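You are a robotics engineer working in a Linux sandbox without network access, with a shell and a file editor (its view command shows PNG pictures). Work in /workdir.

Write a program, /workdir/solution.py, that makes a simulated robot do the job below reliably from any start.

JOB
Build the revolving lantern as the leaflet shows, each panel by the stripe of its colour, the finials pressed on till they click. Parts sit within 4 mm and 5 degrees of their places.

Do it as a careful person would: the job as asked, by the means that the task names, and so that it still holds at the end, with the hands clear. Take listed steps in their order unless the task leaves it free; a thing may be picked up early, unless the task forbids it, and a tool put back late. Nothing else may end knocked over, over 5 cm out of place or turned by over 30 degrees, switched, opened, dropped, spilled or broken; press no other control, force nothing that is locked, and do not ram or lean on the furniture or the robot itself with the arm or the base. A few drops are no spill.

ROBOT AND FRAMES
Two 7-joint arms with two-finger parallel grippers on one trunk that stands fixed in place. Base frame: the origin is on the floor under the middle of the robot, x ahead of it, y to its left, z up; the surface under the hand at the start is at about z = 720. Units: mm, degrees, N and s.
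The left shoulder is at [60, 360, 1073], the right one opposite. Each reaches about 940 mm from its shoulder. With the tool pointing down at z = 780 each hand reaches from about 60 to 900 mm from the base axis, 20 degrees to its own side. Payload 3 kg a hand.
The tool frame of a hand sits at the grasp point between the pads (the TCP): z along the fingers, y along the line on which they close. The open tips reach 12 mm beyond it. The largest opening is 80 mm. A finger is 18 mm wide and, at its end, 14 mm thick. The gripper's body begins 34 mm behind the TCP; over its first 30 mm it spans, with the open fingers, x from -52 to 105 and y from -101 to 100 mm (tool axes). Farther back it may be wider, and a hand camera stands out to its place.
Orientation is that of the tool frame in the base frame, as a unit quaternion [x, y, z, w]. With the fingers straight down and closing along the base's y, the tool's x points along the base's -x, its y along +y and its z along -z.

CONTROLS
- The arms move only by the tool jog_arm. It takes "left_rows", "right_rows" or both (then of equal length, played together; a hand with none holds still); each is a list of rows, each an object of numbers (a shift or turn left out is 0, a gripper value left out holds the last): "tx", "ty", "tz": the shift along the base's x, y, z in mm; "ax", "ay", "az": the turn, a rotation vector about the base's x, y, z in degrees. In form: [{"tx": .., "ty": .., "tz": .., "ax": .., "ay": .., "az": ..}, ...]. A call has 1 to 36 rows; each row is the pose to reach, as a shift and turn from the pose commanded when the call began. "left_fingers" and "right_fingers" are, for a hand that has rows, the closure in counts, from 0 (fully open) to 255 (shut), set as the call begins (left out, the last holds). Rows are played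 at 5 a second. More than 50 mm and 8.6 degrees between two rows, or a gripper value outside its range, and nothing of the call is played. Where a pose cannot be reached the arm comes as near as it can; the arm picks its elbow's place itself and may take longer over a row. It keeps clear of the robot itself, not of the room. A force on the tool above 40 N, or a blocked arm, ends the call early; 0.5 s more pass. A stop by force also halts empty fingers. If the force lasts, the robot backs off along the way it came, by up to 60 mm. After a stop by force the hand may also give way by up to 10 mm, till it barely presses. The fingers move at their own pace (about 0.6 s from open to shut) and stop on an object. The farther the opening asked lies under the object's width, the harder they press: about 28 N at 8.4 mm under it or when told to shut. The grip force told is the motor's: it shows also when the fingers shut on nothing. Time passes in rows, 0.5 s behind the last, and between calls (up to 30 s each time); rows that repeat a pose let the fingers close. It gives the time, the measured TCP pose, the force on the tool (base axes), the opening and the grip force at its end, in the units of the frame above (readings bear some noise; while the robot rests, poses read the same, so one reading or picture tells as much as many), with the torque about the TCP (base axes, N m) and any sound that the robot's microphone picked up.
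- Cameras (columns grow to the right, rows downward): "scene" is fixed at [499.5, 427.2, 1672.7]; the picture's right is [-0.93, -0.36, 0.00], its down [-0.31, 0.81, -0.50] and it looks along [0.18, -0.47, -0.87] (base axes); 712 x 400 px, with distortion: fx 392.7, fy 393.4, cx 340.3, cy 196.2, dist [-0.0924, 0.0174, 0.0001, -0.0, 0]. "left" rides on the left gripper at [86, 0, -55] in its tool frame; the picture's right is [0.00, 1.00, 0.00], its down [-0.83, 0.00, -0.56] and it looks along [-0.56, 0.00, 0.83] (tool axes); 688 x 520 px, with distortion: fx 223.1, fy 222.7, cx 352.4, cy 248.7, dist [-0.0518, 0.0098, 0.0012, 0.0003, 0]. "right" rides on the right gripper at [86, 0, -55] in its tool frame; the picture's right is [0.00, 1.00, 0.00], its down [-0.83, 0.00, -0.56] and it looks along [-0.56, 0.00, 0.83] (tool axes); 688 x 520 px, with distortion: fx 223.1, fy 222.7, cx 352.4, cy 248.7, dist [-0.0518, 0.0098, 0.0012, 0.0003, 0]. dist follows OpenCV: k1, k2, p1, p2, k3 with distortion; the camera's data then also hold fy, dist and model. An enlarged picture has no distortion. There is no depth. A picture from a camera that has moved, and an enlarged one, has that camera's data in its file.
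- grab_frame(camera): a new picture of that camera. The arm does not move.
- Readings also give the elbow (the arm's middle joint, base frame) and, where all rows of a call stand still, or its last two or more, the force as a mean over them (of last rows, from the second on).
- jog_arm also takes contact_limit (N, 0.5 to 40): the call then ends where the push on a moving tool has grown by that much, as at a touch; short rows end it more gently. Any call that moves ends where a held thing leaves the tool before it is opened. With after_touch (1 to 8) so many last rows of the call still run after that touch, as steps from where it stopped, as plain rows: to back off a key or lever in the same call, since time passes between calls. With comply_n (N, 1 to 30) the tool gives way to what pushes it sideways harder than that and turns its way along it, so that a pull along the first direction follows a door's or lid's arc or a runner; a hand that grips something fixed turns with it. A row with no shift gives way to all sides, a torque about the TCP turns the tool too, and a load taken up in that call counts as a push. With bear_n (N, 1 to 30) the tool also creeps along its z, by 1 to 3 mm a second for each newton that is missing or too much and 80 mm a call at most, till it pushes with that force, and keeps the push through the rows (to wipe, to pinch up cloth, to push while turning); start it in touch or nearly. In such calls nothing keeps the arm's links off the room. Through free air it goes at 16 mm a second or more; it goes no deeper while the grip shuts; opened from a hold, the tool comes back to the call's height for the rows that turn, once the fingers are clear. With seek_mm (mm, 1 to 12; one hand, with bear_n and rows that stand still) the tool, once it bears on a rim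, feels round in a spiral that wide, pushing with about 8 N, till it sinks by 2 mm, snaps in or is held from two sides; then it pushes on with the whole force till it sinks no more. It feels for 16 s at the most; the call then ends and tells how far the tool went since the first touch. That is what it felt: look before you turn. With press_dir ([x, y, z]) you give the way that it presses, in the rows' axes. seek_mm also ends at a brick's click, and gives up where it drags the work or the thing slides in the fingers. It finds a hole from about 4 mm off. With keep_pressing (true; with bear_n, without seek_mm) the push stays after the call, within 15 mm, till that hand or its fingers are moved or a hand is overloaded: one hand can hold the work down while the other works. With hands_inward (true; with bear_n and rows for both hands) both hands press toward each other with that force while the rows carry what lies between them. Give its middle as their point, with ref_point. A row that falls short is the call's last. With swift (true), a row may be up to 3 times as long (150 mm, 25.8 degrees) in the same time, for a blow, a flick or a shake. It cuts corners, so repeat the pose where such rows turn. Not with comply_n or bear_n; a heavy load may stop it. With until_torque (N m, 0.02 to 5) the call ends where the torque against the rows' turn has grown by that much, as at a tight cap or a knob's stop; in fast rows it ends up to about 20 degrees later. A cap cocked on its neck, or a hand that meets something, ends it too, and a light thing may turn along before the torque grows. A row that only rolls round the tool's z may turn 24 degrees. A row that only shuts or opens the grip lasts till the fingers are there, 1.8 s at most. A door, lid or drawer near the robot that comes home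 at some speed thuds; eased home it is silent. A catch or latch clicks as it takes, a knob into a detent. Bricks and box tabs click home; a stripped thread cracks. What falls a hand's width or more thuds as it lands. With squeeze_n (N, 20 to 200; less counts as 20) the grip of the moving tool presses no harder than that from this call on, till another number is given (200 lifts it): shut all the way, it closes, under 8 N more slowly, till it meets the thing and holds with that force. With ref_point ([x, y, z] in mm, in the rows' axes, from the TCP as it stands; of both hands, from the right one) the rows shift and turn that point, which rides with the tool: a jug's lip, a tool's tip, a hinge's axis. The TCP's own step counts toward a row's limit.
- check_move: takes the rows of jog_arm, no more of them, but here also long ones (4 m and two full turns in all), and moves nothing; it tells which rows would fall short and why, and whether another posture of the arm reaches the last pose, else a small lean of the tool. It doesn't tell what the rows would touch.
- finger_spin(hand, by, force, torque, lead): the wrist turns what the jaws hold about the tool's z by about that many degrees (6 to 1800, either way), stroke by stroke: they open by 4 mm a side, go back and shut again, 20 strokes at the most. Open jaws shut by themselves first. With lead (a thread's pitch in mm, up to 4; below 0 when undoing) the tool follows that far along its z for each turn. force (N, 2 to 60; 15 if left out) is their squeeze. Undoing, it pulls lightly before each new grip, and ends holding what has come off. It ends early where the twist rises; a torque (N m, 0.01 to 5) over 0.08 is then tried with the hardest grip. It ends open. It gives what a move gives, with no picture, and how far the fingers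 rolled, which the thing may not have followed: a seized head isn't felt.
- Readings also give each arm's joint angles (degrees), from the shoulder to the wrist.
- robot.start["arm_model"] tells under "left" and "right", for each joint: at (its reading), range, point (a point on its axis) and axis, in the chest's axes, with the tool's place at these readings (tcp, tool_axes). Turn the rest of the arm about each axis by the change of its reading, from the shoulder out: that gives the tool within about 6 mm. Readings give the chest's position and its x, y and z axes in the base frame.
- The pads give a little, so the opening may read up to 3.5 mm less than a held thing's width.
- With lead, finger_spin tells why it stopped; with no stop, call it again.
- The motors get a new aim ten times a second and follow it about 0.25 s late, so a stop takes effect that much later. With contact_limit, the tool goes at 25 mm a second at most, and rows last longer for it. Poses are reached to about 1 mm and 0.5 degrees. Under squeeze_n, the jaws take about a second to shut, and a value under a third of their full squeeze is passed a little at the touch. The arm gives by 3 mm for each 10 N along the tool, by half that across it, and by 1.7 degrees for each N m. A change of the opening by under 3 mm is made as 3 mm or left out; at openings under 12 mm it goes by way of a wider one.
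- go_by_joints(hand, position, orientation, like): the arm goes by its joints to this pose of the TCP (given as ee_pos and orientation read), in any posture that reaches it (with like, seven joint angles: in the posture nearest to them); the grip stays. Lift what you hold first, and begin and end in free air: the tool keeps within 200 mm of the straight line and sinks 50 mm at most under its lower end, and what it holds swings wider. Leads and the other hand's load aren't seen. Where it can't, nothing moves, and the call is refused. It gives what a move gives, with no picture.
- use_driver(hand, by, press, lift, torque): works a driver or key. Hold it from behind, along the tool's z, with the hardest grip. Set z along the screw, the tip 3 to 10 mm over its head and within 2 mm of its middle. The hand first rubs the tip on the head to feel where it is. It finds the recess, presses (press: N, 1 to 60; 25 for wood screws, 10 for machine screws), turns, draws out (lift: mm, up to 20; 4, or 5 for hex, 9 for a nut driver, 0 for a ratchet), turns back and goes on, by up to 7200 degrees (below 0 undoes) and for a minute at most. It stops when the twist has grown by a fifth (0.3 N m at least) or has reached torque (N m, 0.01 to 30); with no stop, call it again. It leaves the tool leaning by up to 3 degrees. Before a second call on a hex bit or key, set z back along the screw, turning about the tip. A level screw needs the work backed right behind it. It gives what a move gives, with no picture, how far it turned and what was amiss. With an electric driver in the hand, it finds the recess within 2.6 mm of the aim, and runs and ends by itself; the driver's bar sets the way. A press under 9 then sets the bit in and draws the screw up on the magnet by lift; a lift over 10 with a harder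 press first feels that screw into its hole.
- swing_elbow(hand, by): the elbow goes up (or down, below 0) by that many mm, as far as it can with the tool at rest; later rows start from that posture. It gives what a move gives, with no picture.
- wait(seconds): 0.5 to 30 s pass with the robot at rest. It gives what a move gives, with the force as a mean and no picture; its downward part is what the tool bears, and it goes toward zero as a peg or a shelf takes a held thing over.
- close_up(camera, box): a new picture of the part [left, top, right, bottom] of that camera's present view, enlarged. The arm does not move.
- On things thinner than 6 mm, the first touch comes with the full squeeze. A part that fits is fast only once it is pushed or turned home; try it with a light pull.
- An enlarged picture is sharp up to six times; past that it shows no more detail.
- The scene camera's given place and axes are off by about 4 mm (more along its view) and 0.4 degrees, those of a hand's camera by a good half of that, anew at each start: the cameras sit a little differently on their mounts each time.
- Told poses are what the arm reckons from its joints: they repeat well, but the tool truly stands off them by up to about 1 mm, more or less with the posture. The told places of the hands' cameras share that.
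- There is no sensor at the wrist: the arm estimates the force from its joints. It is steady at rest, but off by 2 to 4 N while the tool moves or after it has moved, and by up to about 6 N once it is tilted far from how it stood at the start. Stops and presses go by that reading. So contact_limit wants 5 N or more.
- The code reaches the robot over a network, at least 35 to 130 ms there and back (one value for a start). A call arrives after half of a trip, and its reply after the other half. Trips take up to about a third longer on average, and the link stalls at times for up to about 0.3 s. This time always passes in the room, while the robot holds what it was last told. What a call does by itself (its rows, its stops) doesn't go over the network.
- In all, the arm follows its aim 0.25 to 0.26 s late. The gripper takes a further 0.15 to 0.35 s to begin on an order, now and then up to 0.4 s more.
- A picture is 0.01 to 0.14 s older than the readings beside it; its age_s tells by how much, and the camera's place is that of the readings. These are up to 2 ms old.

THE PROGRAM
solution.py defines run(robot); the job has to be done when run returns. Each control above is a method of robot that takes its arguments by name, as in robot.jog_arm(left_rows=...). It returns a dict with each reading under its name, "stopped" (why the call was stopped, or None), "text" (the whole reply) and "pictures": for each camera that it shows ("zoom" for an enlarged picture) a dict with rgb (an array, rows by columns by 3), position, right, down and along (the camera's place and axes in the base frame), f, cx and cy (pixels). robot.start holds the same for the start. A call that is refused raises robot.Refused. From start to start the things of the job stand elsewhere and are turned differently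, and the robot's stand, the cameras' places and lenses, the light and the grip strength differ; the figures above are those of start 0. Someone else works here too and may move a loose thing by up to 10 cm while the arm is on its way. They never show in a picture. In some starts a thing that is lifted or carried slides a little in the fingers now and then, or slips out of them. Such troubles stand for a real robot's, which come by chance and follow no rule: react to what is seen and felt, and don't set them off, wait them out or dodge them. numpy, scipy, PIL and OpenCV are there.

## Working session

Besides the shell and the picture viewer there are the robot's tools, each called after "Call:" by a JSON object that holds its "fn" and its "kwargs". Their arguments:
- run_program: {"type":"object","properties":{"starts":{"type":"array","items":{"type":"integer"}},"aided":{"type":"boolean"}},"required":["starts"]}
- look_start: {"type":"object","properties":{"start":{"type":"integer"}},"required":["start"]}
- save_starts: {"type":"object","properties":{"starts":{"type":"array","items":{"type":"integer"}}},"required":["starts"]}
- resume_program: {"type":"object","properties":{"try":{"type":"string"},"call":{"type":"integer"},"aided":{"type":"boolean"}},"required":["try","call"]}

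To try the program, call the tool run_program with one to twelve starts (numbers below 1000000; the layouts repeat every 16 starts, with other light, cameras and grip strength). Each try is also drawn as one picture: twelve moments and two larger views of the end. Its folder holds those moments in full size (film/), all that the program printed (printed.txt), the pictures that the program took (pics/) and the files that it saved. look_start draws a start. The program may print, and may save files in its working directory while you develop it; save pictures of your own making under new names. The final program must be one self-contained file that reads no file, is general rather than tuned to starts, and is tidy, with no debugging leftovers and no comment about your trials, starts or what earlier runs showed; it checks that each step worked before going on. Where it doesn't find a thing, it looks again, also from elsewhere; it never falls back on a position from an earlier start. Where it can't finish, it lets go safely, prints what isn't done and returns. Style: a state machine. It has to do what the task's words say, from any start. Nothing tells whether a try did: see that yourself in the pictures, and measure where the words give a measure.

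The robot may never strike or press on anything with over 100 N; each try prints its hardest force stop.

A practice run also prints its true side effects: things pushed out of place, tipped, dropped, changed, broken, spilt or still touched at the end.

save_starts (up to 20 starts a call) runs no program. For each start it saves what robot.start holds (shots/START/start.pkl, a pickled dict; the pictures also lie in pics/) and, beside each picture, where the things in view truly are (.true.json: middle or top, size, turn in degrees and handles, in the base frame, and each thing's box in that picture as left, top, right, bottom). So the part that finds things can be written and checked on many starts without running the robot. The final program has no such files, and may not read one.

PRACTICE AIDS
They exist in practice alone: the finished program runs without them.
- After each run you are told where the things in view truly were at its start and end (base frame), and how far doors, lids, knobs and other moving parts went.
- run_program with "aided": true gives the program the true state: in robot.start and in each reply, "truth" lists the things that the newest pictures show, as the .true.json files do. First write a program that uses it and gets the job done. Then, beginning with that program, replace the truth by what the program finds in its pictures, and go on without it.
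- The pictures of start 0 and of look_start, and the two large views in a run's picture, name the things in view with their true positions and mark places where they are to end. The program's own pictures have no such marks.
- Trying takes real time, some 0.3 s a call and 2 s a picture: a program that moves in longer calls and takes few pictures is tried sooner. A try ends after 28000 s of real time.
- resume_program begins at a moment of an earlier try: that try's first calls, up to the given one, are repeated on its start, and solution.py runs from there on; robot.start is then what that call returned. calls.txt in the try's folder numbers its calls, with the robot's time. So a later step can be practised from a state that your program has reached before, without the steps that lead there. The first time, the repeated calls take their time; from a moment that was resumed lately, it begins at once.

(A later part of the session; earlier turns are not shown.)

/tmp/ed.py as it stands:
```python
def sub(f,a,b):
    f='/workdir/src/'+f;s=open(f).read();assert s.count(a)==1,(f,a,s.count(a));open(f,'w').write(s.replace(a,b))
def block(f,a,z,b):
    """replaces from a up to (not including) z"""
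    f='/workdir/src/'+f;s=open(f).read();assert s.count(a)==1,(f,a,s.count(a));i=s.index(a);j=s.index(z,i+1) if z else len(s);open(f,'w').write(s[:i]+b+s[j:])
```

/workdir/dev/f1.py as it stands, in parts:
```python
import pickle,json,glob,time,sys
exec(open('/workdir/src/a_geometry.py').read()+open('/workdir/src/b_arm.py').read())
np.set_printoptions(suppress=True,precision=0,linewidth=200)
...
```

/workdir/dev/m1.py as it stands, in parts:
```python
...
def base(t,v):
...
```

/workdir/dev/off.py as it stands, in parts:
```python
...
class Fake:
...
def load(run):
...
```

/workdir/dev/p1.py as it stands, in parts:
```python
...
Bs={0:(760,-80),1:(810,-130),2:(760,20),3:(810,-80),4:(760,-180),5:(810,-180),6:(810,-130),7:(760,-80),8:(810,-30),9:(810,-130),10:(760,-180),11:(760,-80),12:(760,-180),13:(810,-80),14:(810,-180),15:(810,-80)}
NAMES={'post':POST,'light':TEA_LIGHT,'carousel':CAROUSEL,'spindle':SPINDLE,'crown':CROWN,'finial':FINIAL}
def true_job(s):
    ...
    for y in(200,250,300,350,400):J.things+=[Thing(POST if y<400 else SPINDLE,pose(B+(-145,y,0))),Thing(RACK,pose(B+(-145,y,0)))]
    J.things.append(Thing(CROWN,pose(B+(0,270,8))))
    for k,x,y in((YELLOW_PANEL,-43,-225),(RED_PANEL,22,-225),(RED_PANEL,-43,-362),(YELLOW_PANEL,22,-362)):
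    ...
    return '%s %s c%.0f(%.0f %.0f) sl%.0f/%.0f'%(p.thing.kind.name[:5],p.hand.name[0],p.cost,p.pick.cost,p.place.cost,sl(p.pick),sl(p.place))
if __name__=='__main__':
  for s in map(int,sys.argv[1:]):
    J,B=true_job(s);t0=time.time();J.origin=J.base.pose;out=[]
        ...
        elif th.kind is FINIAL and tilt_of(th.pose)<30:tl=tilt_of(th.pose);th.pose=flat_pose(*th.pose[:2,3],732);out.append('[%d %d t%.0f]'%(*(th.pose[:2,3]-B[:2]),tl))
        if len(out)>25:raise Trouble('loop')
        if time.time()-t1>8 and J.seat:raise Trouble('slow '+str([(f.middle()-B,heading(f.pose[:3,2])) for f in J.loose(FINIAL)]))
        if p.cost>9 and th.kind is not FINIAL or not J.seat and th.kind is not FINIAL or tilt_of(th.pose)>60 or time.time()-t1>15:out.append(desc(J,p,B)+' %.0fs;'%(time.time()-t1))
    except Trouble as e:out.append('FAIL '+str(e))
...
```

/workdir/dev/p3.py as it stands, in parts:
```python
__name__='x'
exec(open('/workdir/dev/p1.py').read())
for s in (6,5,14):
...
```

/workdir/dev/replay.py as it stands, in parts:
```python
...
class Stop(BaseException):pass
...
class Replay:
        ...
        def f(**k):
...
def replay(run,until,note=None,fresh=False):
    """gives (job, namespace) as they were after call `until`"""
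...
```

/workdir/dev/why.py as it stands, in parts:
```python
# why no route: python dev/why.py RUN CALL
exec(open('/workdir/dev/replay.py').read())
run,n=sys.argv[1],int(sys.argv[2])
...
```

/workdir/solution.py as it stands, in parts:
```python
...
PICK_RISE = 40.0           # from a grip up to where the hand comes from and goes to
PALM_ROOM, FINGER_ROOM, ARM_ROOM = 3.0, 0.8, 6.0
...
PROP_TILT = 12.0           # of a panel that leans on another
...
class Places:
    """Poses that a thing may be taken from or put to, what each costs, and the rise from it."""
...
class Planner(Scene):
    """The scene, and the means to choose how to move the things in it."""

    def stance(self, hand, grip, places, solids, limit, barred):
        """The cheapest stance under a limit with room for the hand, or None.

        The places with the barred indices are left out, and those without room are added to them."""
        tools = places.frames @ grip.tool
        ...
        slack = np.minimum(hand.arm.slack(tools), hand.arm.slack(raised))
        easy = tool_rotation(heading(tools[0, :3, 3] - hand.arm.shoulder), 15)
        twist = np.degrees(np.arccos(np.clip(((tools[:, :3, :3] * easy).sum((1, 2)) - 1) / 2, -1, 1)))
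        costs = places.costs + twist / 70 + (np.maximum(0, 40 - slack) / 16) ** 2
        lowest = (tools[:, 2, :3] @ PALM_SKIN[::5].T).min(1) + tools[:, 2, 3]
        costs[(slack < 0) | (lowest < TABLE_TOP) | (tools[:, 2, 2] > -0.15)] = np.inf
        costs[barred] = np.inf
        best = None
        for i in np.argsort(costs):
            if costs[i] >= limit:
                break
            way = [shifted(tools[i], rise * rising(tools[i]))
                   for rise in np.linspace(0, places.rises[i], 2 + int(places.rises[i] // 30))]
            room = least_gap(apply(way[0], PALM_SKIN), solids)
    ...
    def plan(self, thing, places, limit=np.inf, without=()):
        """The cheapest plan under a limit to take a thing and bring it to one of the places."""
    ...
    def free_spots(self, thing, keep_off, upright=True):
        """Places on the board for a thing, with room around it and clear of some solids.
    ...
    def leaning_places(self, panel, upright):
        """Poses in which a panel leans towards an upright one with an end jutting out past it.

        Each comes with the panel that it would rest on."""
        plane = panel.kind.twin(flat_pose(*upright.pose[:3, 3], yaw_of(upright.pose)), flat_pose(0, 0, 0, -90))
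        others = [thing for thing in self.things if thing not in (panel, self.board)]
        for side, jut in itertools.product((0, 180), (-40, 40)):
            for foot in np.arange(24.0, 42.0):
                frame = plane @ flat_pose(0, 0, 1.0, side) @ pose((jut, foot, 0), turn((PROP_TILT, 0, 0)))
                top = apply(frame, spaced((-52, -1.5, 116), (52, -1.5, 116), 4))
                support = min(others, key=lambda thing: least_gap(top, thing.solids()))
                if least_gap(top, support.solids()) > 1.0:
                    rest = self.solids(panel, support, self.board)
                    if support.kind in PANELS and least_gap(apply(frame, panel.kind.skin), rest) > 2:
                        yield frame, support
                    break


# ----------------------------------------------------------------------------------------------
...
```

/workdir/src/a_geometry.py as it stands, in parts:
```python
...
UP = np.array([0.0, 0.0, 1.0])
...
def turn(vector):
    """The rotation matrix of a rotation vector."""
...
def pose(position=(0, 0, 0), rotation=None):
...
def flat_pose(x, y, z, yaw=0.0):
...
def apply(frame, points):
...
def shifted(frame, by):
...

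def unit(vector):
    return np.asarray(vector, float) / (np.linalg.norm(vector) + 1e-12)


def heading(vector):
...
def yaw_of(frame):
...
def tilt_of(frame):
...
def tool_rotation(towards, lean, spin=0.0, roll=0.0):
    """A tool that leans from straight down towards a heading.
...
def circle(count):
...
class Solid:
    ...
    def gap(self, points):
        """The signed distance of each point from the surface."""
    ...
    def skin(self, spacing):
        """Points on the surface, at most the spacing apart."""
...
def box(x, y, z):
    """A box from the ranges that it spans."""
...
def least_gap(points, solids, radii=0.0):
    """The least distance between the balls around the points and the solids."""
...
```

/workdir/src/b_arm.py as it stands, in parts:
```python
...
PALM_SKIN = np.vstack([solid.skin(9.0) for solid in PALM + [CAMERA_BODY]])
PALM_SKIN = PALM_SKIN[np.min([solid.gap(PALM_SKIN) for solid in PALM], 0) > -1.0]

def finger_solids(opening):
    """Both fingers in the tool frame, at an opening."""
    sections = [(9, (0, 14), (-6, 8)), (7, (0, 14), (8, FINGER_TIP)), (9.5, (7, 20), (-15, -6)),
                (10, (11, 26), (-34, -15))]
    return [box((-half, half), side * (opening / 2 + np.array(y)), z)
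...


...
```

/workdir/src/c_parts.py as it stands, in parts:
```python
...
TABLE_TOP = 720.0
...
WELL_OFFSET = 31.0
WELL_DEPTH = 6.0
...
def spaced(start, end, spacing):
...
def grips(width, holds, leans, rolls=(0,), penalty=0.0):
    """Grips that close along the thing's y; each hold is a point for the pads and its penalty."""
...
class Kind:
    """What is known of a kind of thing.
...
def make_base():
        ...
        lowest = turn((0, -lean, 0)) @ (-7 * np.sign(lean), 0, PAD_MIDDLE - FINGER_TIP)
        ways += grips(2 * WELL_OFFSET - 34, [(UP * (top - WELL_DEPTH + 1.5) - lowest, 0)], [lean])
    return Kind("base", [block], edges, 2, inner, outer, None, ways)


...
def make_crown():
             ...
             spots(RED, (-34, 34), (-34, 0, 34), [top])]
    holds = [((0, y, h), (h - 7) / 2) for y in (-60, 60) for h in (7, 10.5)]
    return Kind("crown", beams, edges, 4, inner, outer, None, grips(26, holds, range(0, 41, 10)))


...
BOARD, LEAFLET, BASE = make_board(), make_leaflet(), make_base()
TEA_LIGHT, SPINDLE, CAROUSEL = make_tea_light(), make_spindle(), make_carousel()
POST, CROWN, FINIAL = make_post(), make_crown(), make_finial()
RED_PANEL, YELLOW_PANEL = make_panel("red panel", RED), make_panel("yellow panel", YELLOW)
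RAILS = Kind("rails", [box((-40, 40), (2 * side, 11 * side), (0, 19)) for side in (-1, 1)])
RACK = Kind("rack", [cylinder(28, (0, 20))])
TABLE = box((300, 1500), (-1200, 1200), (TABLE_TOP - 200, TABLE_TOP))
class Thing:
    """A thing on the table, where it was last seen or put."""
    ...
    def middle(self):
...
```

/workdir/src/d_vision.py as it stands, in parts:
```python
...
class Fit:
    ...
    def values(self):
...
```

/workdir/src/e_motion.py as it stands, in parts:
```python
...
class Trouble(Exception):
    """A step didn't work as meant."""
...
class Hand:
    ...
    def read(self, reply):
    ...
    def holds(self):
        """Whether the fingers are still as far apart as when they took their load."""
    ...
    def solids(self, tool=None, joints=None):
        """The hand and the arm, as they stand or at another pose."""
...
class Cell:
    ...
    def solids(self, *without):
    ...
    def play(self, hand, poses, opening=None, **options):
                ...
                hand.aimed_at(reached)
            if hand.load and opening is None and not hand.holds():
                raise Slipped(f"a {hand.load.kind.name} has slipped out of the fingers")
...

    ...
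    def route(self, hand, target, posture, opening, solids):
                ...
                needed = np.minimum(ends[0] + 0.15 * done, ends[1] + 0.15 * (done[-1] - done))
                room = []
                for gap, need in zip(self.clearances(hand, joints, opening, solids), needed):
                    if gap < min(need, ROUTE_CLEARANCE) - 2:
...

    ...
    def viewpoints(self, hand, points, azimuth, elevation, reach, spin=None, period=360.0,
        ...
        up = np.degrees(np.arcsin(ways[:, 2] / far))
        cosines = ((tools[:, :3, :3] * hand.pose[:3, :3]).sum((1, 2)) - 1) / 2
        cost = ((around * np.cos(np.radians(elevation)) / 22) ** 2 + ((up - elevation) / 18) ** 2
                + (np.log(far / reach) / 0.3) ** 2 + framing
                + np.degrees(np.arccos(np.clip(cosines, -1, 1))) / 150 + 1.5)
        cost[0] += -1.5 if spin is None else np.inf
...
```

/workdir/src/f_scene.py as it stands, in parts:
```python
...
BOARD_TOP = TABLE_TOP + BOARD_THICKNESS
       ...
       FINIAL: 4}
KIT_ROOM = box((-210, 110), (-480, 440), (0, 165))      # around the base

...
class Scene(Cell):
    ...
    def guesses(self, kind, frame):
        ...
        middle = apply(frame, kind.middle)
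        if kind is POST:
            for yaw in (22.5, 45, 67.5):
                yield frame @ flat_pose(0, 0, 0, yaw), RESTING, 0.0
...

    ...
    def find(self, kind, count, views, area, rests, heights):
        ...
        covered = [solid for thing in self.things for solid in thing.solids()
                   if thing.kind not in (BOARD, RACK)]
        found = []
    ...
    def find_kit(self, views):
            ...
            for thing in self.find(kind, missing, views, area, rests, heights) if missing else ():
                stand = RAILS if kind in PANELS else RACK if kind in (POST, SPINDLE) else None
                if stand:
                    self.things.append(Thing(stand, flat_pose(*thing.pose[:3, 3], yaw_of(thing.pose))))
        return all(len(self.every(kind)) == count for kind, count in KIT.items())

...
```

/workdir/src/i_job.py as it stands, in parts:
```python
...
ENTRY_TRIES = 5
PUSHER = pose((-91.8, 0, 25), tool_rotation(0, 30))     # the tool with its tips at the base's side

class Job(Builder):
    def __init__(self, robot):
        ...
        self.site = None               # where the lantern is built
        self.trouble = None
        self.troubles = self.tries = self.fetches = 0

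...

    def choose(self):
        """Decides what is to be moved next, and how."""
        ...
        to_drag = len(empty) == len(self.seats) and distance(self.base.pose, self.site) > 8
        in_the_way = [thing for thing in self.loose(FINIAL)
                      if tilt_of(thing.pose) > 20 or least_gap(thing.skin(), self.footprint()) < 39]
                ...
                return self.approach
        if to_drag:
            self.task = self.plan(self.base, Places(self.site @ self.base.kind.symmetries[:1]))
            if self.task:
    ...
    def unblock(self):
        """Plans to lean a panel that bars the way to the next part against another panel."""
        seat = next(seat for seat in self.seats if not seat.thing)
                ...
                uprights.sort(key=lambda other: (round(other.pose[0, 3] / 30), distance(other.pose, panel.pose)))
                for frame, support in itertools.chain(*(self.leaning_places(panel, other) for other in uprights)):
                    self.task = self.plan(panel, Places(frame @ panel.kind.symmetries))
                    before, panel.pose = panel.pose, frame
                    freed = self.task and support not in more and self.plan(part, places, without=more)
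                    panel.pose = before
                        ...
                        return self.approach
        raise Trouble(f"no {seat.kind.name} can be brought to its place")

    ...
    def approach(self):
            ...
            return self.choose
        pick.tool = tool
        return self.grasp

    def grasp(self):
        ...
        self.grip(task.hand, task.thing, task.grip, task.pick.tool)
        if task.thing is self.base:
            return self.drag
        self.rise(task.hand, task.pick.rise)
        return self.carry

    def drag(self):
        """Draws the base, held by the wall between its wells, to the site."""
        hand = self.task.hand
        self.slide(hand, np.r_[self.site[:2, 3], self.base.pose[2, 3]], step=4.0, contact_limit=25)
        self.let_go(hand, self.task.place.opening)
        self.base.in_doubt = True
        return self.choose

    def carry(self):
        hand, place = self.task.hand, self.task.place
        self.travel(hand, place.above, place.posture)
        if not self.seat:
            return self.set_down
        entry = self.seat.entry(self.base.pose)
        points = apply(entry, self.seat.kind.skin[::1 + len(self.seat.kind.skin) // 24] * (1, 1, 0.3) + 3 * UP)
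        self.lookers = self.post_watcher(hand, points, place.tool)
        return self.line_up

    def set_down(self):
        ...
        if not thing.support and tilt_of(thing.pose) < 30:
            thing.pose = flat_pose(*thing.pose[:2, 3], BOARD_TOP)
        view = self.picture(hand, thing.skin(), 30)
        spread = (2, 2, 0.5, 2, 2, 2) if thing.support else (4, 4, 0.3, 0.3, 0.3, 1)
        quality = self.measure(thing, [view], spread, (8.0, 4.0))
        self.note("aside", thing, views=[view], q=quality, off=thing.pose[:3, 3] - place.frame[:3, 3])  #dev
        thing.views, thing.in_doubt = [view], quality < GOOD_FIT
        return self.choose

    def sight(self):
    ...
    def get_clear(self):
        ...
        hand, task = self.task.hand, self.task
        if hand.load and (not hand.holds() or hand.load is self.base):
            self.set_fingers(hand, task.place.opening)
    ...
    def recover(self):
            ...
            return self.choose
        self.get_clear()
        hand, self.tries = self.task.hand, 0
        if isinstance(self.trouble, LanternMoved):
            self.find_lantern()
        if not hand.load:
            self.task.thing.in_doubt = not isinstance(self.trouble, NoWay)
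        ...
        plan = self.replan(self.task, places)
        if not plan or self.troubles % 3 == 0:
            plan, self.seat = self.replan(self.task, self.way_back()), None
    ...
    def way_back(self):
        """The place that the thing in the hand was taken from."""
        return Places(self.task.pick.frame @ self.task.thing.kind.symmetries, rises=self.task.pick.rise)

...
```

View /workdir/m0.jpg

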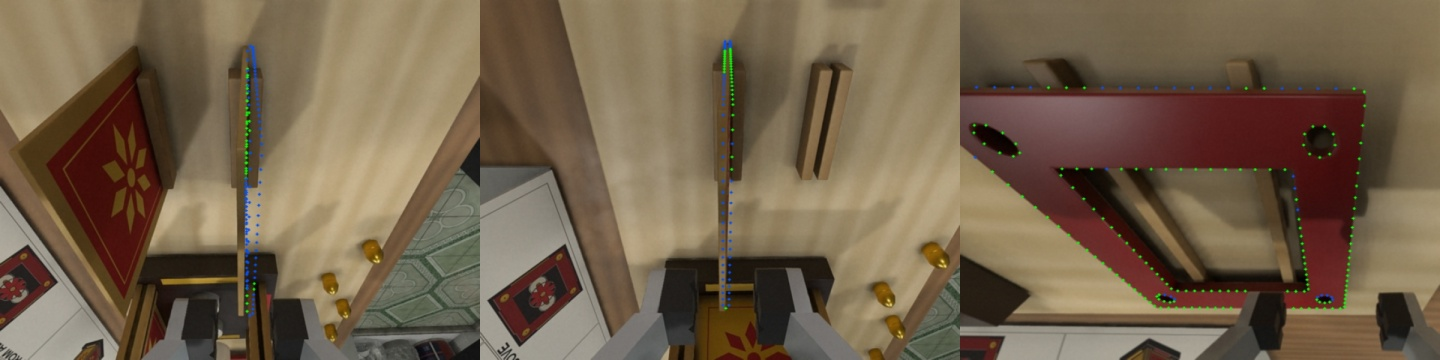

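```bash
cd /workdir && cat > /tmp/c.py <<'E'
exec(open('/workdir/dev/ed.py').read())
# battens, base hook
sub('c_parts.py','RACK = Kind(','BATTENS = Kind("battens", [box((-95, 95), (28 * side, 47 * side), (0, 8)) for side in (-1, 1)])\nRACK = Kind(')
sub('c_parts.py',"for h in (7, 10.5)]","for h in (7, 11.3)]")
sub('c_parts.py',"grips(2 * WELL_OFFSET - 34, [(UP * (top - WELL_DEPTH + 1.5) - lowest, 0)], [lean])","grips(2 * WELL_OFFSET - 30, [(UP * (top - WELL_DEPTH) - lowest, 0)], [lean])")
sub('f_scene.py',"""                stand = RAILS if kind in PANELS else RACK if kind in (POST, SPINDLE) else None
                if stand:
                    self.things.append(Thing(stand, flat_pose(*thing.pose[:3, 3], yaw_of(thing.pose))))
""","""                if kind in STANDS:
                    yaw = yaw_of((self.board if kind is CROWN else thing).pose)
                    self.things.append(Thing(STANDS[kind], flat_pose(*thing.pose[:2, 3], BOARD_TOP, yaw)))
""")
sub('f_scene.py',"KIT_ROOM = ","STANDS = {RED_PANEL: RAILS, YELLOW_PANEL: RAILS, POST: RACK, SPINDLE: RACK, CROWN: BATTENS}\nKIT_ROOM = ")
sub('f_scene.py',"not in (BOARD, RACK)]","not in (BOARD, RACK, BATTENS)]")
sub('f_scene.py',"""        if kind is POST:
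""","""        if kind is CROWN:
            for height in (BOARD_TOP, BOARD_TOP + 8):
                yield pose(np.r_[frame[:2, 3], height], frame[:3, :3]), RESTING, 0.0
        if kind is POST:
""")
# route rule
sub('e_motion.py',"""                room = []
""","""                needed[:len(up)], needed[-len(down):] = min(ends[0], 8.0), min(ends[1], 8.0)
                room = []
""")
# planner
sub('g_plan.py','''    """The scene, and the means to choose how to move the things in it."""
''','''    """The scene, and the means to choose how to move the things in it."""

    def __init__(self, robot):
        super().__init__(robot)
        self.failures = []             # tool poses that have led to trouble
''')
sub('g_plan.py',"""        easy = tool_rotation(heading(tools[0, :3, 3] - hand.arm.shoulder), 15)
        twist = np.degrees(np.arccos(np.clip(((tools[:, :3, :3] * easy).sum((1, 2)) - 1) / 2, -1, 1)))
        costs = places.costs + twist / 70 + (np.maximum(0, 40 - slack) / 16) ** 2
        lowest = (tools[:, 2, :3] @ PALM_SKIN[::5].T).min(1) + tools[:, 2, 3]
        costs[(slack < 0) | (lowest < TABLE_TOP) | (tools[:, 2, 2] > -0.15)] = np.inf
        costs[barred] = np.inf
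""","""        easy = tool_rotation(heading(tools[0, :3, 3] - hand.arm.shoulder), 15)
        costs = places.costs + angles_from(easy, tools) / 70 + (np.maximum(0, 40 - slack) / 16) ** 2
        for failure in self.failures:
            near = np.linalg.norm(tools[:, :3, 3] - failure[:3, 3], axis=1) < 15
            costs += 3.0 * (near & (angles_from(failure[:3, :3], tools) < 25))
        costs[(slack < 0) | (tools[:, 2, 2] > -0.15)] = np.inf
        costs[barred] = np.inf
        left = np.flatnonzero(costs < limit)
        corners = (PALM_CORNERS @ tools[left, :3, :3].transpose(0, 2, 1) + tools[left, None, :3, 3]).reshape(-1, 3)
        gaps = np.minimum(self.board.solids()[0].gap(corners), corners[:, 2] - TABLE_TOP)
        costs[left[gaps.reshape(-1, len(PALM_CORNERS)).min(1) < PALM_ROOM]] = np.inf
""")
sub('b_arm.py',"\n\n\ndef finger_solids","\nPALM_CORNERS = PALM_SKIN[np.unique((PALM_SKIN @ np.vstack([circle(16) + z * UP for z in (0.3, 0.8, 2)]).T).argmax(0))]\n\n\ndef finger_solids")
sub('a_geometry.py',"def unit(vector):",'''def angles_from(rotation, frames):
    """The angle by which each of many poses is turned from a rotation."""
    cosines = ((frames[:, :3, :3] * rotation).sum((1, 2)) - 1) / 2
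    return np.degrees(np.arccos(np.clip(cosines, -1, 1)))


def unit(vector):''')
sub('e_motion.py',"""        cosines = ((tools[:, :3, :3] * hand.pose[:3, :3]).sum((1, 2)) - 1) / 2
""","")
sub('e_motion.py',"np.degrees(np.arccos(np.clip(cosines, -1, 1))) / 150","angles_from(hand.pose[:3, :3], tools) / 150")
block('g_plan.py',"        for side, jut in itertools.product",None,'''        for side, jut in itertools.product((0, 180), (-40, 40)):
            def leaning(foot):
                return plane @ flat_pose(0, 0, 1.0, side) @ pose((jut, foot, 0), turn((PROP_TILT, 0, 0)))

            edge = spaced((-52, -1.5, 117), (52, -1.5, 117), 4)
            for foot in np.arange(40.0, 15.0, -0.5):
                if least_gap(apply(leaning(foot), edge), upright.solids()) < 1.0:
                    frame = leaning(foot + 0.5)
                    if least_gap(apply(frame, panel.kind.skin), self.solids(panel, upright, self.board)) > 1:
                        yield frame
                    break
''')
sub('g_plan.py','''with an end jutting out past it.

        Each comes with the panel that it would rest on."""''','''with an end jutting out past it."""''')
sub('g_plan.py',"        others = [thing for thing in self.things if thing not in (panel, self.board)]\n","")
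sub('i_job.py',"""                for frame, support in itertools.chain(*(self.leaning_places(panel, other) for other in uprights)):
""","""                for frame, support in ((frame, other) for other in uprights
                                       for frame in self.leaning_places(panel, other)):
""")
sub('i_job.py',"freed = self.task and support not in more and self.plan","freed = self.task and self.plan")
# job
sub('i_job.py',"flat_pose(*thing.pose[:2, 3], BOARD_TOP)","flat_pose(*thing.pose[:2, 3], BOARD_TOP, yaw_of(thing.pose))")
sub('i_job.py',"(2, 2, 0.5, 2, 2, 2) if thing.support else (4, 4, 0.3, 0.3, 0.3, 1)","(2, 2, 0.5, 2, 2, 2) if thing.kind in PANELS else (4, 4, 0.3, 0.3, 0.3, 15)")
sub('i_job.py',"        return Places(self.task.pick.frame @ self.task.thing.kind.symmetries, rises=self.task.pick.rise)","        return Places(self.task.pick.tool @ self.task.hand.hold, rises=self.task.pick.rise)")
sub('i_job.py',"        if not plan or self.troubles % 3 == 0:","        if not plan or self.troubles == MOST_TROUBLES - 1:")
sub('i_job.py',"""        self.get_clear()
        hand, self.tries = self.task.hand, 0
""","""        hand, self.tries = self.task.hand, 0
        self.failures.append((self.task.place if hand.load else self.task.pick).tool)
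        self.get_clear()
""")
sub('i_job.py',"""        pick.tool = tool
        return self.grasp
""","""        pick.tool = tool
        return self.drag if thing is self.base else self.grasp
""")
sub('i_job.py',"""        if task.thing is self.base:
            return self.drag
""","")
block('i_job.py',"    def drag(self","    def carry(",'''    def drag(self):
        """Draws the base to the site, with a finger in each of its wells."""
        hand, tool = self.task.hand, self.task.pick.tool
        self.glide(hand, [shifted(tool, 12 * UP)], step=8.0, rest=0, contact_limit=TOUCH)
        self.glide(hand, [shifted(tool, -2 * UP)], step=2.0, contact_limit=TOUCH)
        if hand.pose[2, 3] > tool[2, 3] + 3:
            raise Trouble("the fingers don't go into the wells")
        way = (self.site - self.base.pose)[:3, 3] * (1, 1, 0)
        self.base.in_doubt = True
        reply = self.glide(hand, [shifted(hand.pose, way + WELL_PLAY * unit(way) - UP)], step=3.0, contact_limit=25)
        self.note("push", off=hand.pose[:3, 3] - tool[:3, 3], way=way, reply=reply)  #dev
        self.base.pose = shifted(self.base.pose, way)
        self.glide(hand, [shifted(hand.aim, 1.5 * UP - 4 * unit(way))], rest=0)
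        self.rise(hand, PICK_RISE)
        return self.choose

''')
sub('i_job.py',"(not hand.holds() or hand.load is self.base)","not hand.holds()")
sub('i_job.py',"PUSHER = ","WELL_PLAY = 9.0            # from a finger in the middle of a well to its wall\nPUSHER = ")
block('i_job.py',"        in_the_way = [thing for thing in self.loose(FINIAL)","        if to_drag:\n",'''        for thing in sorted(self.loose(FINIAL), key=lambda thing: tilt_of(thing.pose)):
            in_the_way = least_gap(thing.skin(), self.footprint()) < 39
            if in_the_way or (tilt_of(thing.pose) > 20 and thing not in self.left_lying):
                if self.plan_aside(thing, True):
                    return self.approach
                self.left_lying.add(thing)
        for thing in self.loose(FINIAL):
            if least_gap(thing.skin(), self.footprint()) < 39 and self.plan_aside(thing, False):
                return self.approach
        for thing in self.loose(TEA_LIGHT) + self.loose(CAROUSEL):
            if to_drag and least_gap(thing.skin(), self.footprint()) < 8 and self.plan_aside(thing, True):
                return self.approach
''')
sub('i_job.py',"    def choose(self):",'''    def plan_aside(self, thing, upright):
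        """Plans to put a thing where there is room around it, and tells whether that can be done."""
        spots = self.free_spots(thing, self.footprint(), upright)
        self.task = spots and self.plan(thing, spots)
        return bool(self.task)

    def choose(self):''')
sub('i_job.py',"        self.trouble = None\n","        self.left_lying = set()        # finials that can't be stood up where they are\n        self.trouble = None\n")
sub('i_job.py',"        raise Trouble(f\"no {seat.kind.name} can be brought","""        for part in self.loose(seat.kind) if seat.kind not in STANDS else ():
            if self.plan_aside(part, True) or (part.kind is FINIAL and self.plan_aside(part, False)):
                self.failures.append(self.task.place.tool)
                return self.approach
        raise Trouble(f\"no {seat.kind.name} can be brought""")
sub('i_job.py','''"""Plans to lean a panel that bars the way to the next part against another panel."""''','''"""Plans to lean a panel that bars the way to the next part on another, or to shift the part."""''')
sub('i_job.py',"""        thing.views, thing.in_doubt = [view], quality < GOOD_FIT
""","""        thing.views, thing.in_doubt = [view], quality < GOOD_FIT
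        self.left_lying.discard(thing)
""")
E
python /tmp/c.py; sed -i 's/J.things.append(Thing(CROWN,pose(B+(0,270,8))))/J.things+=[Thing(CROWN,pose(B+(0,270,8))),Thing(BATTENS,pose(B+(0,270,0)))]/; s/        if time.time()-t1>8 and J.seat:raise.*/        J.left_lying.discard(th)/' dev/p1.py; python dev/build.py dev; (timeout 560 python dev/p1.py 3 4 7 10 13 > /tmp/p1a.txt 2>&1 &  timeout 560 python dev/p1.py 5 8 9 14 15 > /tmp/p1b.txt 2>&1; wait); cut -c1-330 /tmp/p1a.txt /tmp/p1b.txt
```

```text
2335 lines
3 drag0:inf drag15:inf drag30:12.7 drag44:7.6 drag58:5.1 9s [-181 -160 t8] [-181 130 t14] [-181 -220 t19] [-181 10 t19] base r c2(0 0) sl47/87 0s; red p r c5(1 1) sl36/121 23s; yello r c5(1 1) sl40/115 20s; tea l r c15(7 2) sl4/40 10s; total 120s
4 drag0:4.4 1s [-181 -30 t19] [-181 130 t14] tea l r c6(4 1) sl71/111 25s; red p r c5(1 1) sl63/183 19s; total 66s
7 drag0:6.3 1s [-181 60 t14] [-181 -90 t19] [-181 -150 t14] total 51s
10 drag0:4.4 1s [-181 20 t19] [-181 130 t19] [-181 70 t14] [-181 -40 t14] total 45s
13 drag0:inf drag15:inf drag30:14.3 drag44:7.7 drag58:5.1 8s [-181 -150 t0] [-181 130 t8] [-181 -30 t8] [-181 40 t14] base r c2(0 0) sl47/87 0s; total 48s
```

```bash
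cd /workdir && cat > dev/p4.py <<'E'
# plan the whole job offline from a run's survey
exec(open('/workdir/dev/replay.py').read())
def surveyed(run):
    p=f'/workdir/runs/{run}/survey.pkl'
    if not os.path.exists(p):
        def note(self,what,*a,**k):
            if what=='site':raise Stop()
        job,G=replay(run,10**6,note);seatposes=[t for t in job.things if not(t.kind.name in('post','carousel') and abs(t.pose[:2,3]-job.base.pose[:2,3]).max()<70)]
        pickle.dump((job.robot.start,[(t.kind.name,t.pose) for t in job.things]),open(p,'wb'))
    return pickle.load(open(p,'rb'))
runs=sys.argv[1:];S=[surveyed(r) for r in runs]
src=open('/workdir/dev/p1.py').read()
exec(src[:src.index("if __name__")])
def true_job(r):
    st,th=S[runs.index(r)];J=Job(Fake(st));K={k.name:k for k in list(globals().values()) if isinstance(k,Kind)}
    J.things=[Thing(K[n],p) for n,p in th];J.base,J.board=J.every(BASE)[0],J.every(BOARD)[0]
    if not J.every(BATTENS):J.things.append(Thing(BATTENS,pose(np.r_[J.every(CROWN)[0].pose[:2,3],732])))
    B=J.base.pose[:3,3].copy();print([((f.middle()-B)[:2].round(),round(heading(f.pose[:3,2]))) for f in J.loose(FINIAL) if tilt_of(f.pose)>20],flush=True);return J,B
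exec(src[src.index("if __name__"):].replace("map(int,sys.argv[1:])","runs"))
E
sed -i "s/        if len(out)>25:raise Trouble('loop')/        if len(out)>25 or time.time()-t0>240:raise Trouble('loop')/; s/if p.cost>9 and/if th.kind is FINIAL and J.seat and (p.cost>9 or tilt_of(p.pick.frame)>30) or p.cost>9 and/" dev/p1.py; (timeout 560 python dev/p4.py 017_start21 > /tmp/p1a.txt 2>&1 &  timeout 560 python dev/p1.py 8 9 14 15 > /tmp/p1b.txt 2>&1; wait); cut -c1-430 /tmp/p1a.txt /tmp/p1b.txt
```

```text
[(array([-122., -101.]), -113), (array([-125.,  -16.]), 118), (array([-111.,  -46.]), 5), (array([-138.,   44.]), -20)]
017_start21 drag0:inf drag15:16.3 drag30:7.7 drag44:5.5 6s [-182 130 t8] [-182 -159 t19] [-182 60 t19] finia r c11(2 5) sl153/38 7s; base r c1(0 0) sl51/92 7s; red p r c6(3 1) sl21/80 12s; tea l r c13(8 1) sl5/128 4s; red p r c12(1 8) sl80/9 1s; finia r c9(5 1) sl87/266 4s; total 82s
8 drag0:inf drag15:inf drag30:inf drag44:11.9 drag58:7.4 6s [-181 -220 t0] [-181 130 t8] [-181 -170 t8] finia l c12(1 6) sl40/46 5s; base r c2(1 0) sl28/78 5s; red p r c7(4 1) sl15/102 5s; tea l r c12(6 3) sl9/41 3s; [-181 -170 t19] total 56s
9 drag0:inf drag15:inf drag30:8.9 drag44:5.9 5s [-181 130 t0] [-181 -160 t0] [-181 60 t8] [-61 400 t14] base r c1(0 0) sl37/78 0s; tea l r c13(9 1) sl3/116 3s; yello r c8(4 1) sl12/94 3s; total 27s
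14 drag0:inf drag15:14.1 drag30:7.5 drag44:5.1 4s [-181 140 t8] [-181 -160 t14] [-181 70 t14] finia r c12(1 5) sl115/36 11s; base r c1(0 0) sl50/92 10s; finia r c9(5 1) sl86/266 6s; total 80s
15 drag0:inf drag15:inf drag30:14.3 drag44:7.6 drag58:5.1 8s [-181 130 t0] [-181 -210 t8] finia r c12(4 3) sl176/285 21s; [-181 -30 t19] [-181 40 t19] base r c2(0 0) sl47/87 0s; tea l r c18(10 3) sl3/52 8s; total 61s
```

Call:
{"fn": "run_program", "kwargs": {"starts": [16,17,19,20,21,24]}}

```text
start 16: the program did not end by itself; ended at 1150 s after 677 calls; force stops 1, the hardest at 40 N; side effects: lantern bead1 is still touched; picture: runs/018_start16/film.png
truly, at the start (base frame, mm): lantern post middle [615.0, 270.0, 811.0], turned -90.0 degrees; red lantern panel middle [782.0, -305.0, 791.0], turned -90.0 degrees; lantern post middle [615.0, 220.0, 811.0], turned -90.0 degrees; yellow lantern panel middle [717.0, -305.0, 791.0], turned -90.0 degrees; lantern post middle [615.0, 170.0, 811.0], turned -90.0 degrees; red lantern panel middle [717.0, -442.0, 791.0], turned -90.0 degrees; lantern post middle [615.0, 120.0, 811.0], turned -90.0 degrees; yellow lantern panel middle [782.0, -442.0, 791.0], turned -90.0 degrees; battery tea light middle [841.0, -489.0, 749.0], turned 145.0 degrees; battery tea light middle [825.0, -193.0, 749.0], turned 1.0 degrees; lantern spindle middle [615.0, 320.0, 791.0], turned -90.0 degrees; carp carousel middle [644.0, -349.0, 766.0], turned -46.0 degrees; lantern crown middle [760.0, 190.0, 744.0], turned -90.0 degrees; gilt finial middle [651.0, -37.0, 741.0], turned -137.0 degrees; gilt finial middle [648.0, -72.0, 741.0], turned 176.0 degrees; gilt finial middle [610.0, -110.0, 744.0], turned -90.0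 degrees
truly, at the end (base frame, mm): lantern post middle [702.0, -138.0, 819.0], turned -90.0 degrees; red lantern panel middle [818.0, -79.0, 819.0], turned 90.0 degrees; lantern post middle [702.0, -22.0, 819.0], turned 0.0 degrees; yellow lantern panel middle [759.0, -138.0, 819.0], turned -179.0 degrees; lantern post middle [818.0, -138.0, 819.0], turned -180.0 degrees; red lantern panel middle [702.0, -80.0, 819.0], turned 91.0 degrees; lantern post middle [818.0, -22.0, 819.0], turned 180.0 degrees; yellow lantern panel middle [759.0, -21.0, 819.0], turned 0.0 degrees; battery tea light middle [760.0, -111.0, 771.0], turned 19.0 degrees; battery tea light middle [759.0, -49.0, 771.0], turned 118.0 degrees; lantern spindle middle [760.0, -80.0, 798.0], turned -75.0 degrees; carp carousel middle [760.0, -80.0, 838.0], turned -32.0 degrees; lantern crown middle [760.0, -81.0, 884.0], turned -90.0 degrees; gilt finial middle [578.0, -49.0, 744.0], turned 163.0 degrees; gilt finial middle [818.0, -22.0, 924.0], turned 117.0 degrees; gilt finial middle [921.0, -42.0, 733.0], turned -86.0 degrees
Trouble: the right hand finds no way to [575.  28. 792.].
Trouble: the left hand finds no way to [ 420.  470. 1120.].
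Trouble: a finial doesn't go into its seat.
A finial was pressed hard, but no click was heard.
Trouble: a finial doesn't sit in its place.
Trouble: the fingers met something on the way to a finial.
Trouble: a finial is lost.
Trouble: a finial is lost.
Trouble: the lantern isn't where it was.

start 17: the program ran to its end; ended at 864 s after 515 calls; force stops 0; side effects: none; picture: runs/018_start17/film.png
truly, at the start (base frame, mm): lantern post middle [665.0, 220.0, 811.0], turned -90.0 degrees; red lantern panel middle [832.0, -355.0, 791.0], turned -90.0 degrees; lantern post middle [665.0, 170.0, 811.0], turned -90.0 degrees; yellow lantern panel middle [767.0, -355.0, 791.0], turned -90.0 degrees; lantern post middle [665.0, 120.0, 811.0], turned -90.0 degrees; red lantern panel middle [767.0, -492.0, 791.0], turned -90.0 degrees; lantern post middle [665.0, 70.0, 811.0], turned -90.0 degrees; yellow lantern panel middle [832.0, -492.0, 791.0], turned -90.0 degrees; battery tea light middle [814.0, -265.0, 749.0], turned 46.0 degrees; battery tea light middle [595.0, -443.0, 743.0], turned 162.0 degrees; lantern spindle middle [665.0, 270.0, 791.0], turned -90.0 degrees; carp carousel middle [614.0, -295.0, 766.0], turned -5.0 degrees; lantern crown middle [810.0, 140.0, 744.0], turned -90.0 degrees; gilt finial middle [660.0, -40.0, 744.0], turned -90.0 degrees; gilt finial middle [665.0, -117.0, 741.0], turned 85.0 degrees; gilt finial middle [660.0, -160.0, 744.0], turned -90.0 degrees
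truly, at the end (base frame, mm): lantern post middle [729.0, 3.0, 756.0], turned -90.0 degrees; red lantern panel middle [832.0, -355.0, 791.0], turned -90.0 degrees; lantern post middle [715.0, -72.0, 819.0], turned 0.0 degrees; yellow lantern panel middle [767.0, -355.0, 791.0], turned -90.0 degrees; lantern post middle [831.0, -72.0, 819.0], turned -179.0 degrees; red lantern panel middle [767.0, -492.0, 791.0], turned -90.0 degrees; lantern post middle [831.0, -188.0, 819.0], turned -180.0 degrees; yellow lantern panel middle [832.0, -492.0, 791.0], turned -90.0 degrees; battery tea light middle [774.0, -161.0, 771.0], turned 170.0 degrees; battery tea light middle [773.0, -99.0, 771.0], turned -145.0 degrees; lantern spindle middle [773.0, -130.0, 798.0], turned -102.0 degrees; carp carousel middle [772.0, -131.0, 838.0], turned 12.0 degrees; lantern crown middle [810.0, 140.0, 744.0], turned -90.0 degrees; gilt finial middle [628.0, -60.0, 744.0], turned -82.0 degrees; gilt finial middle [625.0, -119.0, 744.0], turned 135.0 degrees; gilt finial middle [629.0, 11.0, 744.0], turned -80.0 degrees
Trouble: a post has slipped out of the fingers.
Trouble: a post is lost.
Trouble: a post is lost.
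Trouble: a post is lost.
Trouble: a post is lost.
Trouble: a post is lost.
Trouble: a post is lost.
Not in place: post, red panel, yellow panel, yellow panel, red panel, crown, finial, finial, finial, finial.

start 19: the program ran to its end; ended at 148 s after 63 calls; force stops 0; side effects: lantern bead0 is still touched; picture: runs/018_start19/film.png
truly, at the start (base frame, mm): lantern post middle [665.0, 270.0, 811.0], turned -90.0 degrees; red lantern panel middle [832.0, -305.0, 791.0], turned -90.0 degrees; lantern post middle [665.0, 220.0, 811.0], turned -90.0 degrees; yellow lantern panel middle [767.0, -305.0, 791.0], turned -90.0 degrees; lantern post middle [665.0, 170.0, 811.0], turned -90.0 degrees; red lantern panel middle [767.0, -442.0, 791.0], turned -90.0 degrees; lantern post middle [665.0, 120.0, 811.0], turned -90.0 degrees; yellow lantern panel middle [832.0, -442.0, 791.0], turned -90.0 degrees; battery tea light middle [886.0, -260.0, 749.0], turned 8.0 degrees; battery tea light middle [915.0, -482.0, 749.0], turned -155.0 degrees; lantern spindle middle [665.0, 320.0, 791.0], turned -90.0 degrees; carp carousel middle [635.0, -457.0, 766.0], turned -55.0 degrees; lantern crown middle [810.0, 190.0, 744.0], turned -90.0 degrees; gilt finial middle [696.0, 24.0, 741.0], turned 133.0 degrees; gilt finial middle [690.0, -31.0, 741.0], turned -167.0 degrees; gilt finial middle [681.0, -120.0, 741.0], turned -166.0 degrees
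truly, at the end (base frame, mm): lantern post middle [665.0, 270.0, 811.0], turned -90.0 degrees; red lantern panel middle [832.0, -305.0, 791.0], turned -90.0 degrees; lantern post middle [665.0, 220.0, 811.0], turned -90.0 degrees; yellow lantern panel middle [767.0, -305.0, 791.0], turned -90.0 degrees; lantern post middle [665.0, 170.0, 811.0], turned -90.0 degrees; red lantern panel middle [767.0, -442.0, 791.0], turned -90.0 degrees; lantern post middle [665.0, 120.0, 811.0], turned -90.0 degrees; yellow lantern panel middle [832.0, -442.0, 791.0], turned -90.0 degrees; battery tea light middle [886.0, -260.0, 749.0], turned 8.0 degrees; battery tea light middle [915.0, -482.0, 749.0], turned -155.0 degrees; lantern spindle middle [665.0, 320.0, 791.0], turned -90.0 degrees; carp carousel middle [635.0, -457.0, 766.0], turned -56.0 degrees; lantern crown middle [810.0, 190.0, 744.0], turned -90.0 degrees; gilt finial middle [422.0, -469.0, 1111.0], turned 46.0 degrees; gilt finial middle [627.0, -239.0, 744.0], turned 157.0 degrees; gilt finial middle [627.0, 50.0, 744.0], turned -159.0 degrees
Trouble: the left hand finds no way to [ 420.  470. 1120.].
Trouble: the left hand finds no way to [ 420.  470. 1120.].
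Trouble: the left hand finds no way to [ 420.  470. 1120.].
Trouble: the left hand finds no way to [ 420.  470. 1120.].
Trouble: the left hand finds no way to [ 420.  470. 1120.].
Trouble: the left hand finds no way to [ 420.  470. 1120.].
Trouble: the left hand finds no way to [ 420.  470. 1120.].
Trouble: the left hand finds no way to [ 420.  470. 1120.].
Not in place: tea light, tea light, spindle, carousel, post, post, post, post, red panel, yellow panel, yellow panel, red panel, crown, finial, finial, finial, finial.

start 20: the program ran to its end; ended at 1493 s after 886 calls; force stops 0; side effects: none; picture: runs/018_start20/film.png
truly, at the start (base frame, mm): lantern post middle [615.0, 170.0, 811.0], turned -90.0 degrees; red lantern panel middle [782.0, -405.0, 791.0], turned -90.0 degrees; lantern post middle [615.0, 120.0, 811.0], turned -90.0 degrees; yellow lantern panel middle [717.0, -405.0, 791.0], turned -90.0 degrees; lantern post middle [615.0, 70.0, 811.0], turned -90.0 degrees; red lantern panel middle [717.0, -542.0, 791.0], turned -90.0 degrees; lantern post middle [615.0, 20.0, 811.0], turned -90.0 degrees; yellow lantern panel middle [782.0, -542.0, 791.0], turned -90.0 degrees; battery tea light middle [832.0, -421.0, 749.0], turned 36.0 degrees; battery tea light middle [696.0, -626.0, 737.0], turned 173.0 degrees; lantern spindle middle [615.0, 220.0, 791.0], turned -90.0 degrees; carp carousel middle [627.0, -342.0, 766.0], turned -83.0 degrees; lantern crown middle [760.0, 90.0, 744.0], turned -90.0 degrees; gilt finial middle [610.0, -90.0, 744.0], turned -90.0 degrees; gilt finial middle [610.0, -150.0, 744.0], turned -90.0 degrees; gilt finial middle [640.0, -192.0, 741.0], turned 117.0 degrees
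truly, at the end (base frame, mm): lantern post middle [702.0, -122.0, 819.0], turned -178.0 degrees; red lantern panel middle [690.0, -343.0, 747.0], turned 97.0 degrees; lantern post middle [818.0, -238.0, 819.0], turned 179.0 degrees; yellow lantern panel middle [760.0, -238.0, 819.0], turned -180.0 degrees; lantern post middle [702.0, -239.0, 819.0], turned -90.0 degrees; red lantern panel middle [819.0, -179.0, 819.0], turned 90.0 degrees; lantern post middle [818.0, -122.0, 819.0], turned -180.0 degrees; yellow lantern panel middle [760.0, -122.0, 819.0], turned 0.0 degrees; battery tea light middle [760.0, -211.0, 771.0], turned 14.0 degrees; battery tea light middle [760.0, -149.0, 771.0], turned 101.0 degrees; lantern spindle middle [760.0, -180.0, 798.0], turned -58.0 degrees; carp carousel middle [759.0, -180.0, 838.0], turned -71.0 degrees; lantern crown middle [760.0, 90.0, 744.0], turned -90.0 degrees; gilt finial middle [610.0, -90.0, 744.0], turned -90.0 degrees; gilt finial middle [610.0, -150.0, 744.0], turned -90.0 degrees; gilt finial middle [579.0, -210.0, 744.0], turned 177.0 degrees
Trouble: a red panel is lost.
Trouble: a red panel is lost.
Trouble: a red panel is lost.
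Trouble: a red panel is lost.
Trouble: a red panel is lost.
Trouble: a red panel is lost.
Trouble: a red panel is lost.
Trouble: a red panel is lost.
Trouble: a red panel is lost.
Trouble: a red panel is lost.
Trouble: a red panel is lost.
Not in place: red panel, crown, finial, finial, finial, finial.

start 21: the program ran to its end; ended at 644 s after 419 calls; force stops 0; side effects: none; picture: runs/018_start21/film.png
truly, at the start (base frame, mm): lantern post middle [665.0, 170.0, 811.0], turned -90.0 degrees; red lantern panel middle [832.0, -405.0, 791.0], turned -90.0 degrees; lantern post middle [665.0, 120.0, 811.0], turned -90.0 degrees; yellow lantern panel middle [767.0, -405.0, 791.0], turned -90.0 degrees; lantern post middle [665.0, 70.0, 811.0], turned -90.0 degrees; red lantern panel middle [767.0, -542.0, 791.0], turned -90.0 degrees; lantern post middle [665.0, 20.0, 811.0], turned -90.0 degrees; yellow lantern panel middle [832.0, -542.0, 791.0], turned -90.0 degrees; battery tea light middle [588.0, -459.0, 737.0], turned 42.0 degrees; battery tea light middle [899.0, -432.0, 749.0], turned 109.0 degrees; lantern spindle middle [665.0, 220.0, 791.0], turned -90.0 degrees; carp carousel middle [700.0, -565.0, 766.0], turned 77.0 degrees; lantern crown middle [810.0, 90.0, 744.0], turned -90.0 degrees; gilt finial middle [673.0, -137.0, 741.0], turned -117.0 degrees; gilt finial middle [686.0, -196.0, 741.0], turned -146.0 degrees; gilt finial middle [699.0, -226.0, 741.0], turned 102.0 degrees
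truly, at the end (base frame, mm): lantern post middle [665.0, 170.0, 811.0], turned -90.0 degrees; red lantern panel middle [777.0, -363.0, 788.0], turned -90.0 degrees; lantern post middle [665.0, 120.0, 811.0], turned -90.0 degrees; yellow lantern panel middle [761.0, -405.0, 791.0], turned -90.0 degrees; lantern post middle [665.0, 70.0, 811.0], turned -90.0 degrees; red lantern panel middle [767.0, -542.0, 791.0], turned -90.0 degrees; lantern post middle [665.0, 20.0, 811.0], turned -90.0 degrees; yellow lantern panel middle [832.0, -542.0, 791.0], turned -90.0 degrees; battery tea light middle [768.0, -149.0, 771.0], turned 66.0 degrees; battery tea light middle [899.0, -432.0, 749.0], turned 109.0 degrees; lantern spindle middle [665.0, 220.0, 791.0], turned -90.0 degrees; carp carousel middle [700.0, -565.0, 766.0], turned 77.0 degrees; lantern crown middle [810.0, 90.0, 744.0], turned -90.0 degrees; gilt finial middle [627.0, -120.0, 744.0], turned -171.0 degrees; gilt finial middle [628.0, -50.0, 744.0], turned 140.0 degrees; gilt finial middle [627.0, -189.0, 744.0], turned 102.0 degrees
Trouble: a red panel is lost.
Trouble: a red panel is lost.
Trouble: a red panel is lost.
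Trouble: a red panel is lost.
Trouble: a red panel is lost.
Trouble: a red panel is lost.
Trouble: a red panel is lost.
Not in place: tea light, spindle, carousel, post, post, post, post, red panel, yellow panel, yellow panel, red panel, crown, finial, finial, finial, finial.

start 24: the program ran to its end; ended at 615 s after 398 calls; force stops 0; side effects: none; picture: runs/018_start24/film.png
truly, at the start (base frame, mm): lantern post middle [665.0, 320.0, 811.0], turned -90.0 degrees; red lantern panel middle [832.0, -255.0, 791.0], turned -90.0 degrees; lantern post middle [665.0, 270.0, 811.0], turned -90.0 degrees; yellow lantern panel middle [767.0, -255.0, 791.0], turned -90.0 degrees; lantern post middle [665.0, 220.0, 811.0], turned -90.0 degrees; red lantern panel middle [767.0, -392.0, 791.0], turned -90.0 degrees; lantern post middle [665.0, 170.0, 811.0], turned -90.0 degrees; yellow lantern panel middle [832.0, -392.0, 791.0], turned -90.0 degrees; battery tea light middle [893.0, -170.0, 749.0], turned 147.0 degrees; battery tea light middle [592.0, -330.0, 737.0], turned -40.0 degrees; lantern spindle middle [665.0, 370.0, 791.0], turned -90.0 degrees; carp carousel middle [692.0, -198.0, 766.0], turned 61.0 degrees; lantern crown middle [810.0, 240.0, 744.0], turned -90.0 degrees; gilt finial middle [687.0, 43.0, 741.0], turned 126.0 degrees; gilt finial middle [660.0, -18.0, 741.0], turned 165.0 degrees; gilt finial middle [660.0, -60.0, 744.0], turned -90.0 degrees
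truly, at the end (base frame, mm): lantern post middle [665.0, 320.0, 811.0], turned -90.0 degrees; red lantern panel middle [777.0, -215.0, 788.0], turned 91.0 degrees; lantern post middle [665.0, 270.0, 811.0], turned -90.0 degrees; yellow lantern panel middle [761.0, -255.0, 791.0], turned -90.0 degrees; lantern post middle [665.0, 220.0, 811.0], turned -90.0 degrees; red lantern panel middle [767.0, -392.0, 791.0], turned -90.0 degrees; lantern post middle [665.0, 170.0, 811.0], turned -90.0 degrees; yellow lantern panel middle [832.0, -392.0, 791.0], turned -90.0 degrees; battery tea light middle [893.0, -170.0, 749.0], turned 147.0 degrees; battery tea light middle [759.0, 0.0, 771.0], turned -10.0 degrees; lantern spindle middle [665.0, 370.0, 791.0], turned -90.0 degrees; carp carousel middle [692.0, -198.0, 766.0], turned 61.0 degrees; lantern crown middle [810.0, 240.0, 744.0], turned -90.0 degrees; gilt finial middle [630.0, -430.0, 744.0], turned 163.0 degrees; gilt finial middle [629.0, -193.0, 744.0], turned 168.0 degrees; gilt finial middle [632.0, -252.0, 744.0], turned -135.0 degrees
Trouble: a red panel is lost.
Trouble: a red panel is lost.
Trouble: a red panel is lost.
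Trouble: a red panel is lost.
Trouble: a red panel is lost.
Trouble: a red panel is lost.
Trouble: a red panel is lost.
Not in place: tea light, spindle, carousel, post, post, post, post, red panel, yellow panel, yellow panel, red panel, crown, finial, finial, finial, finial.
```

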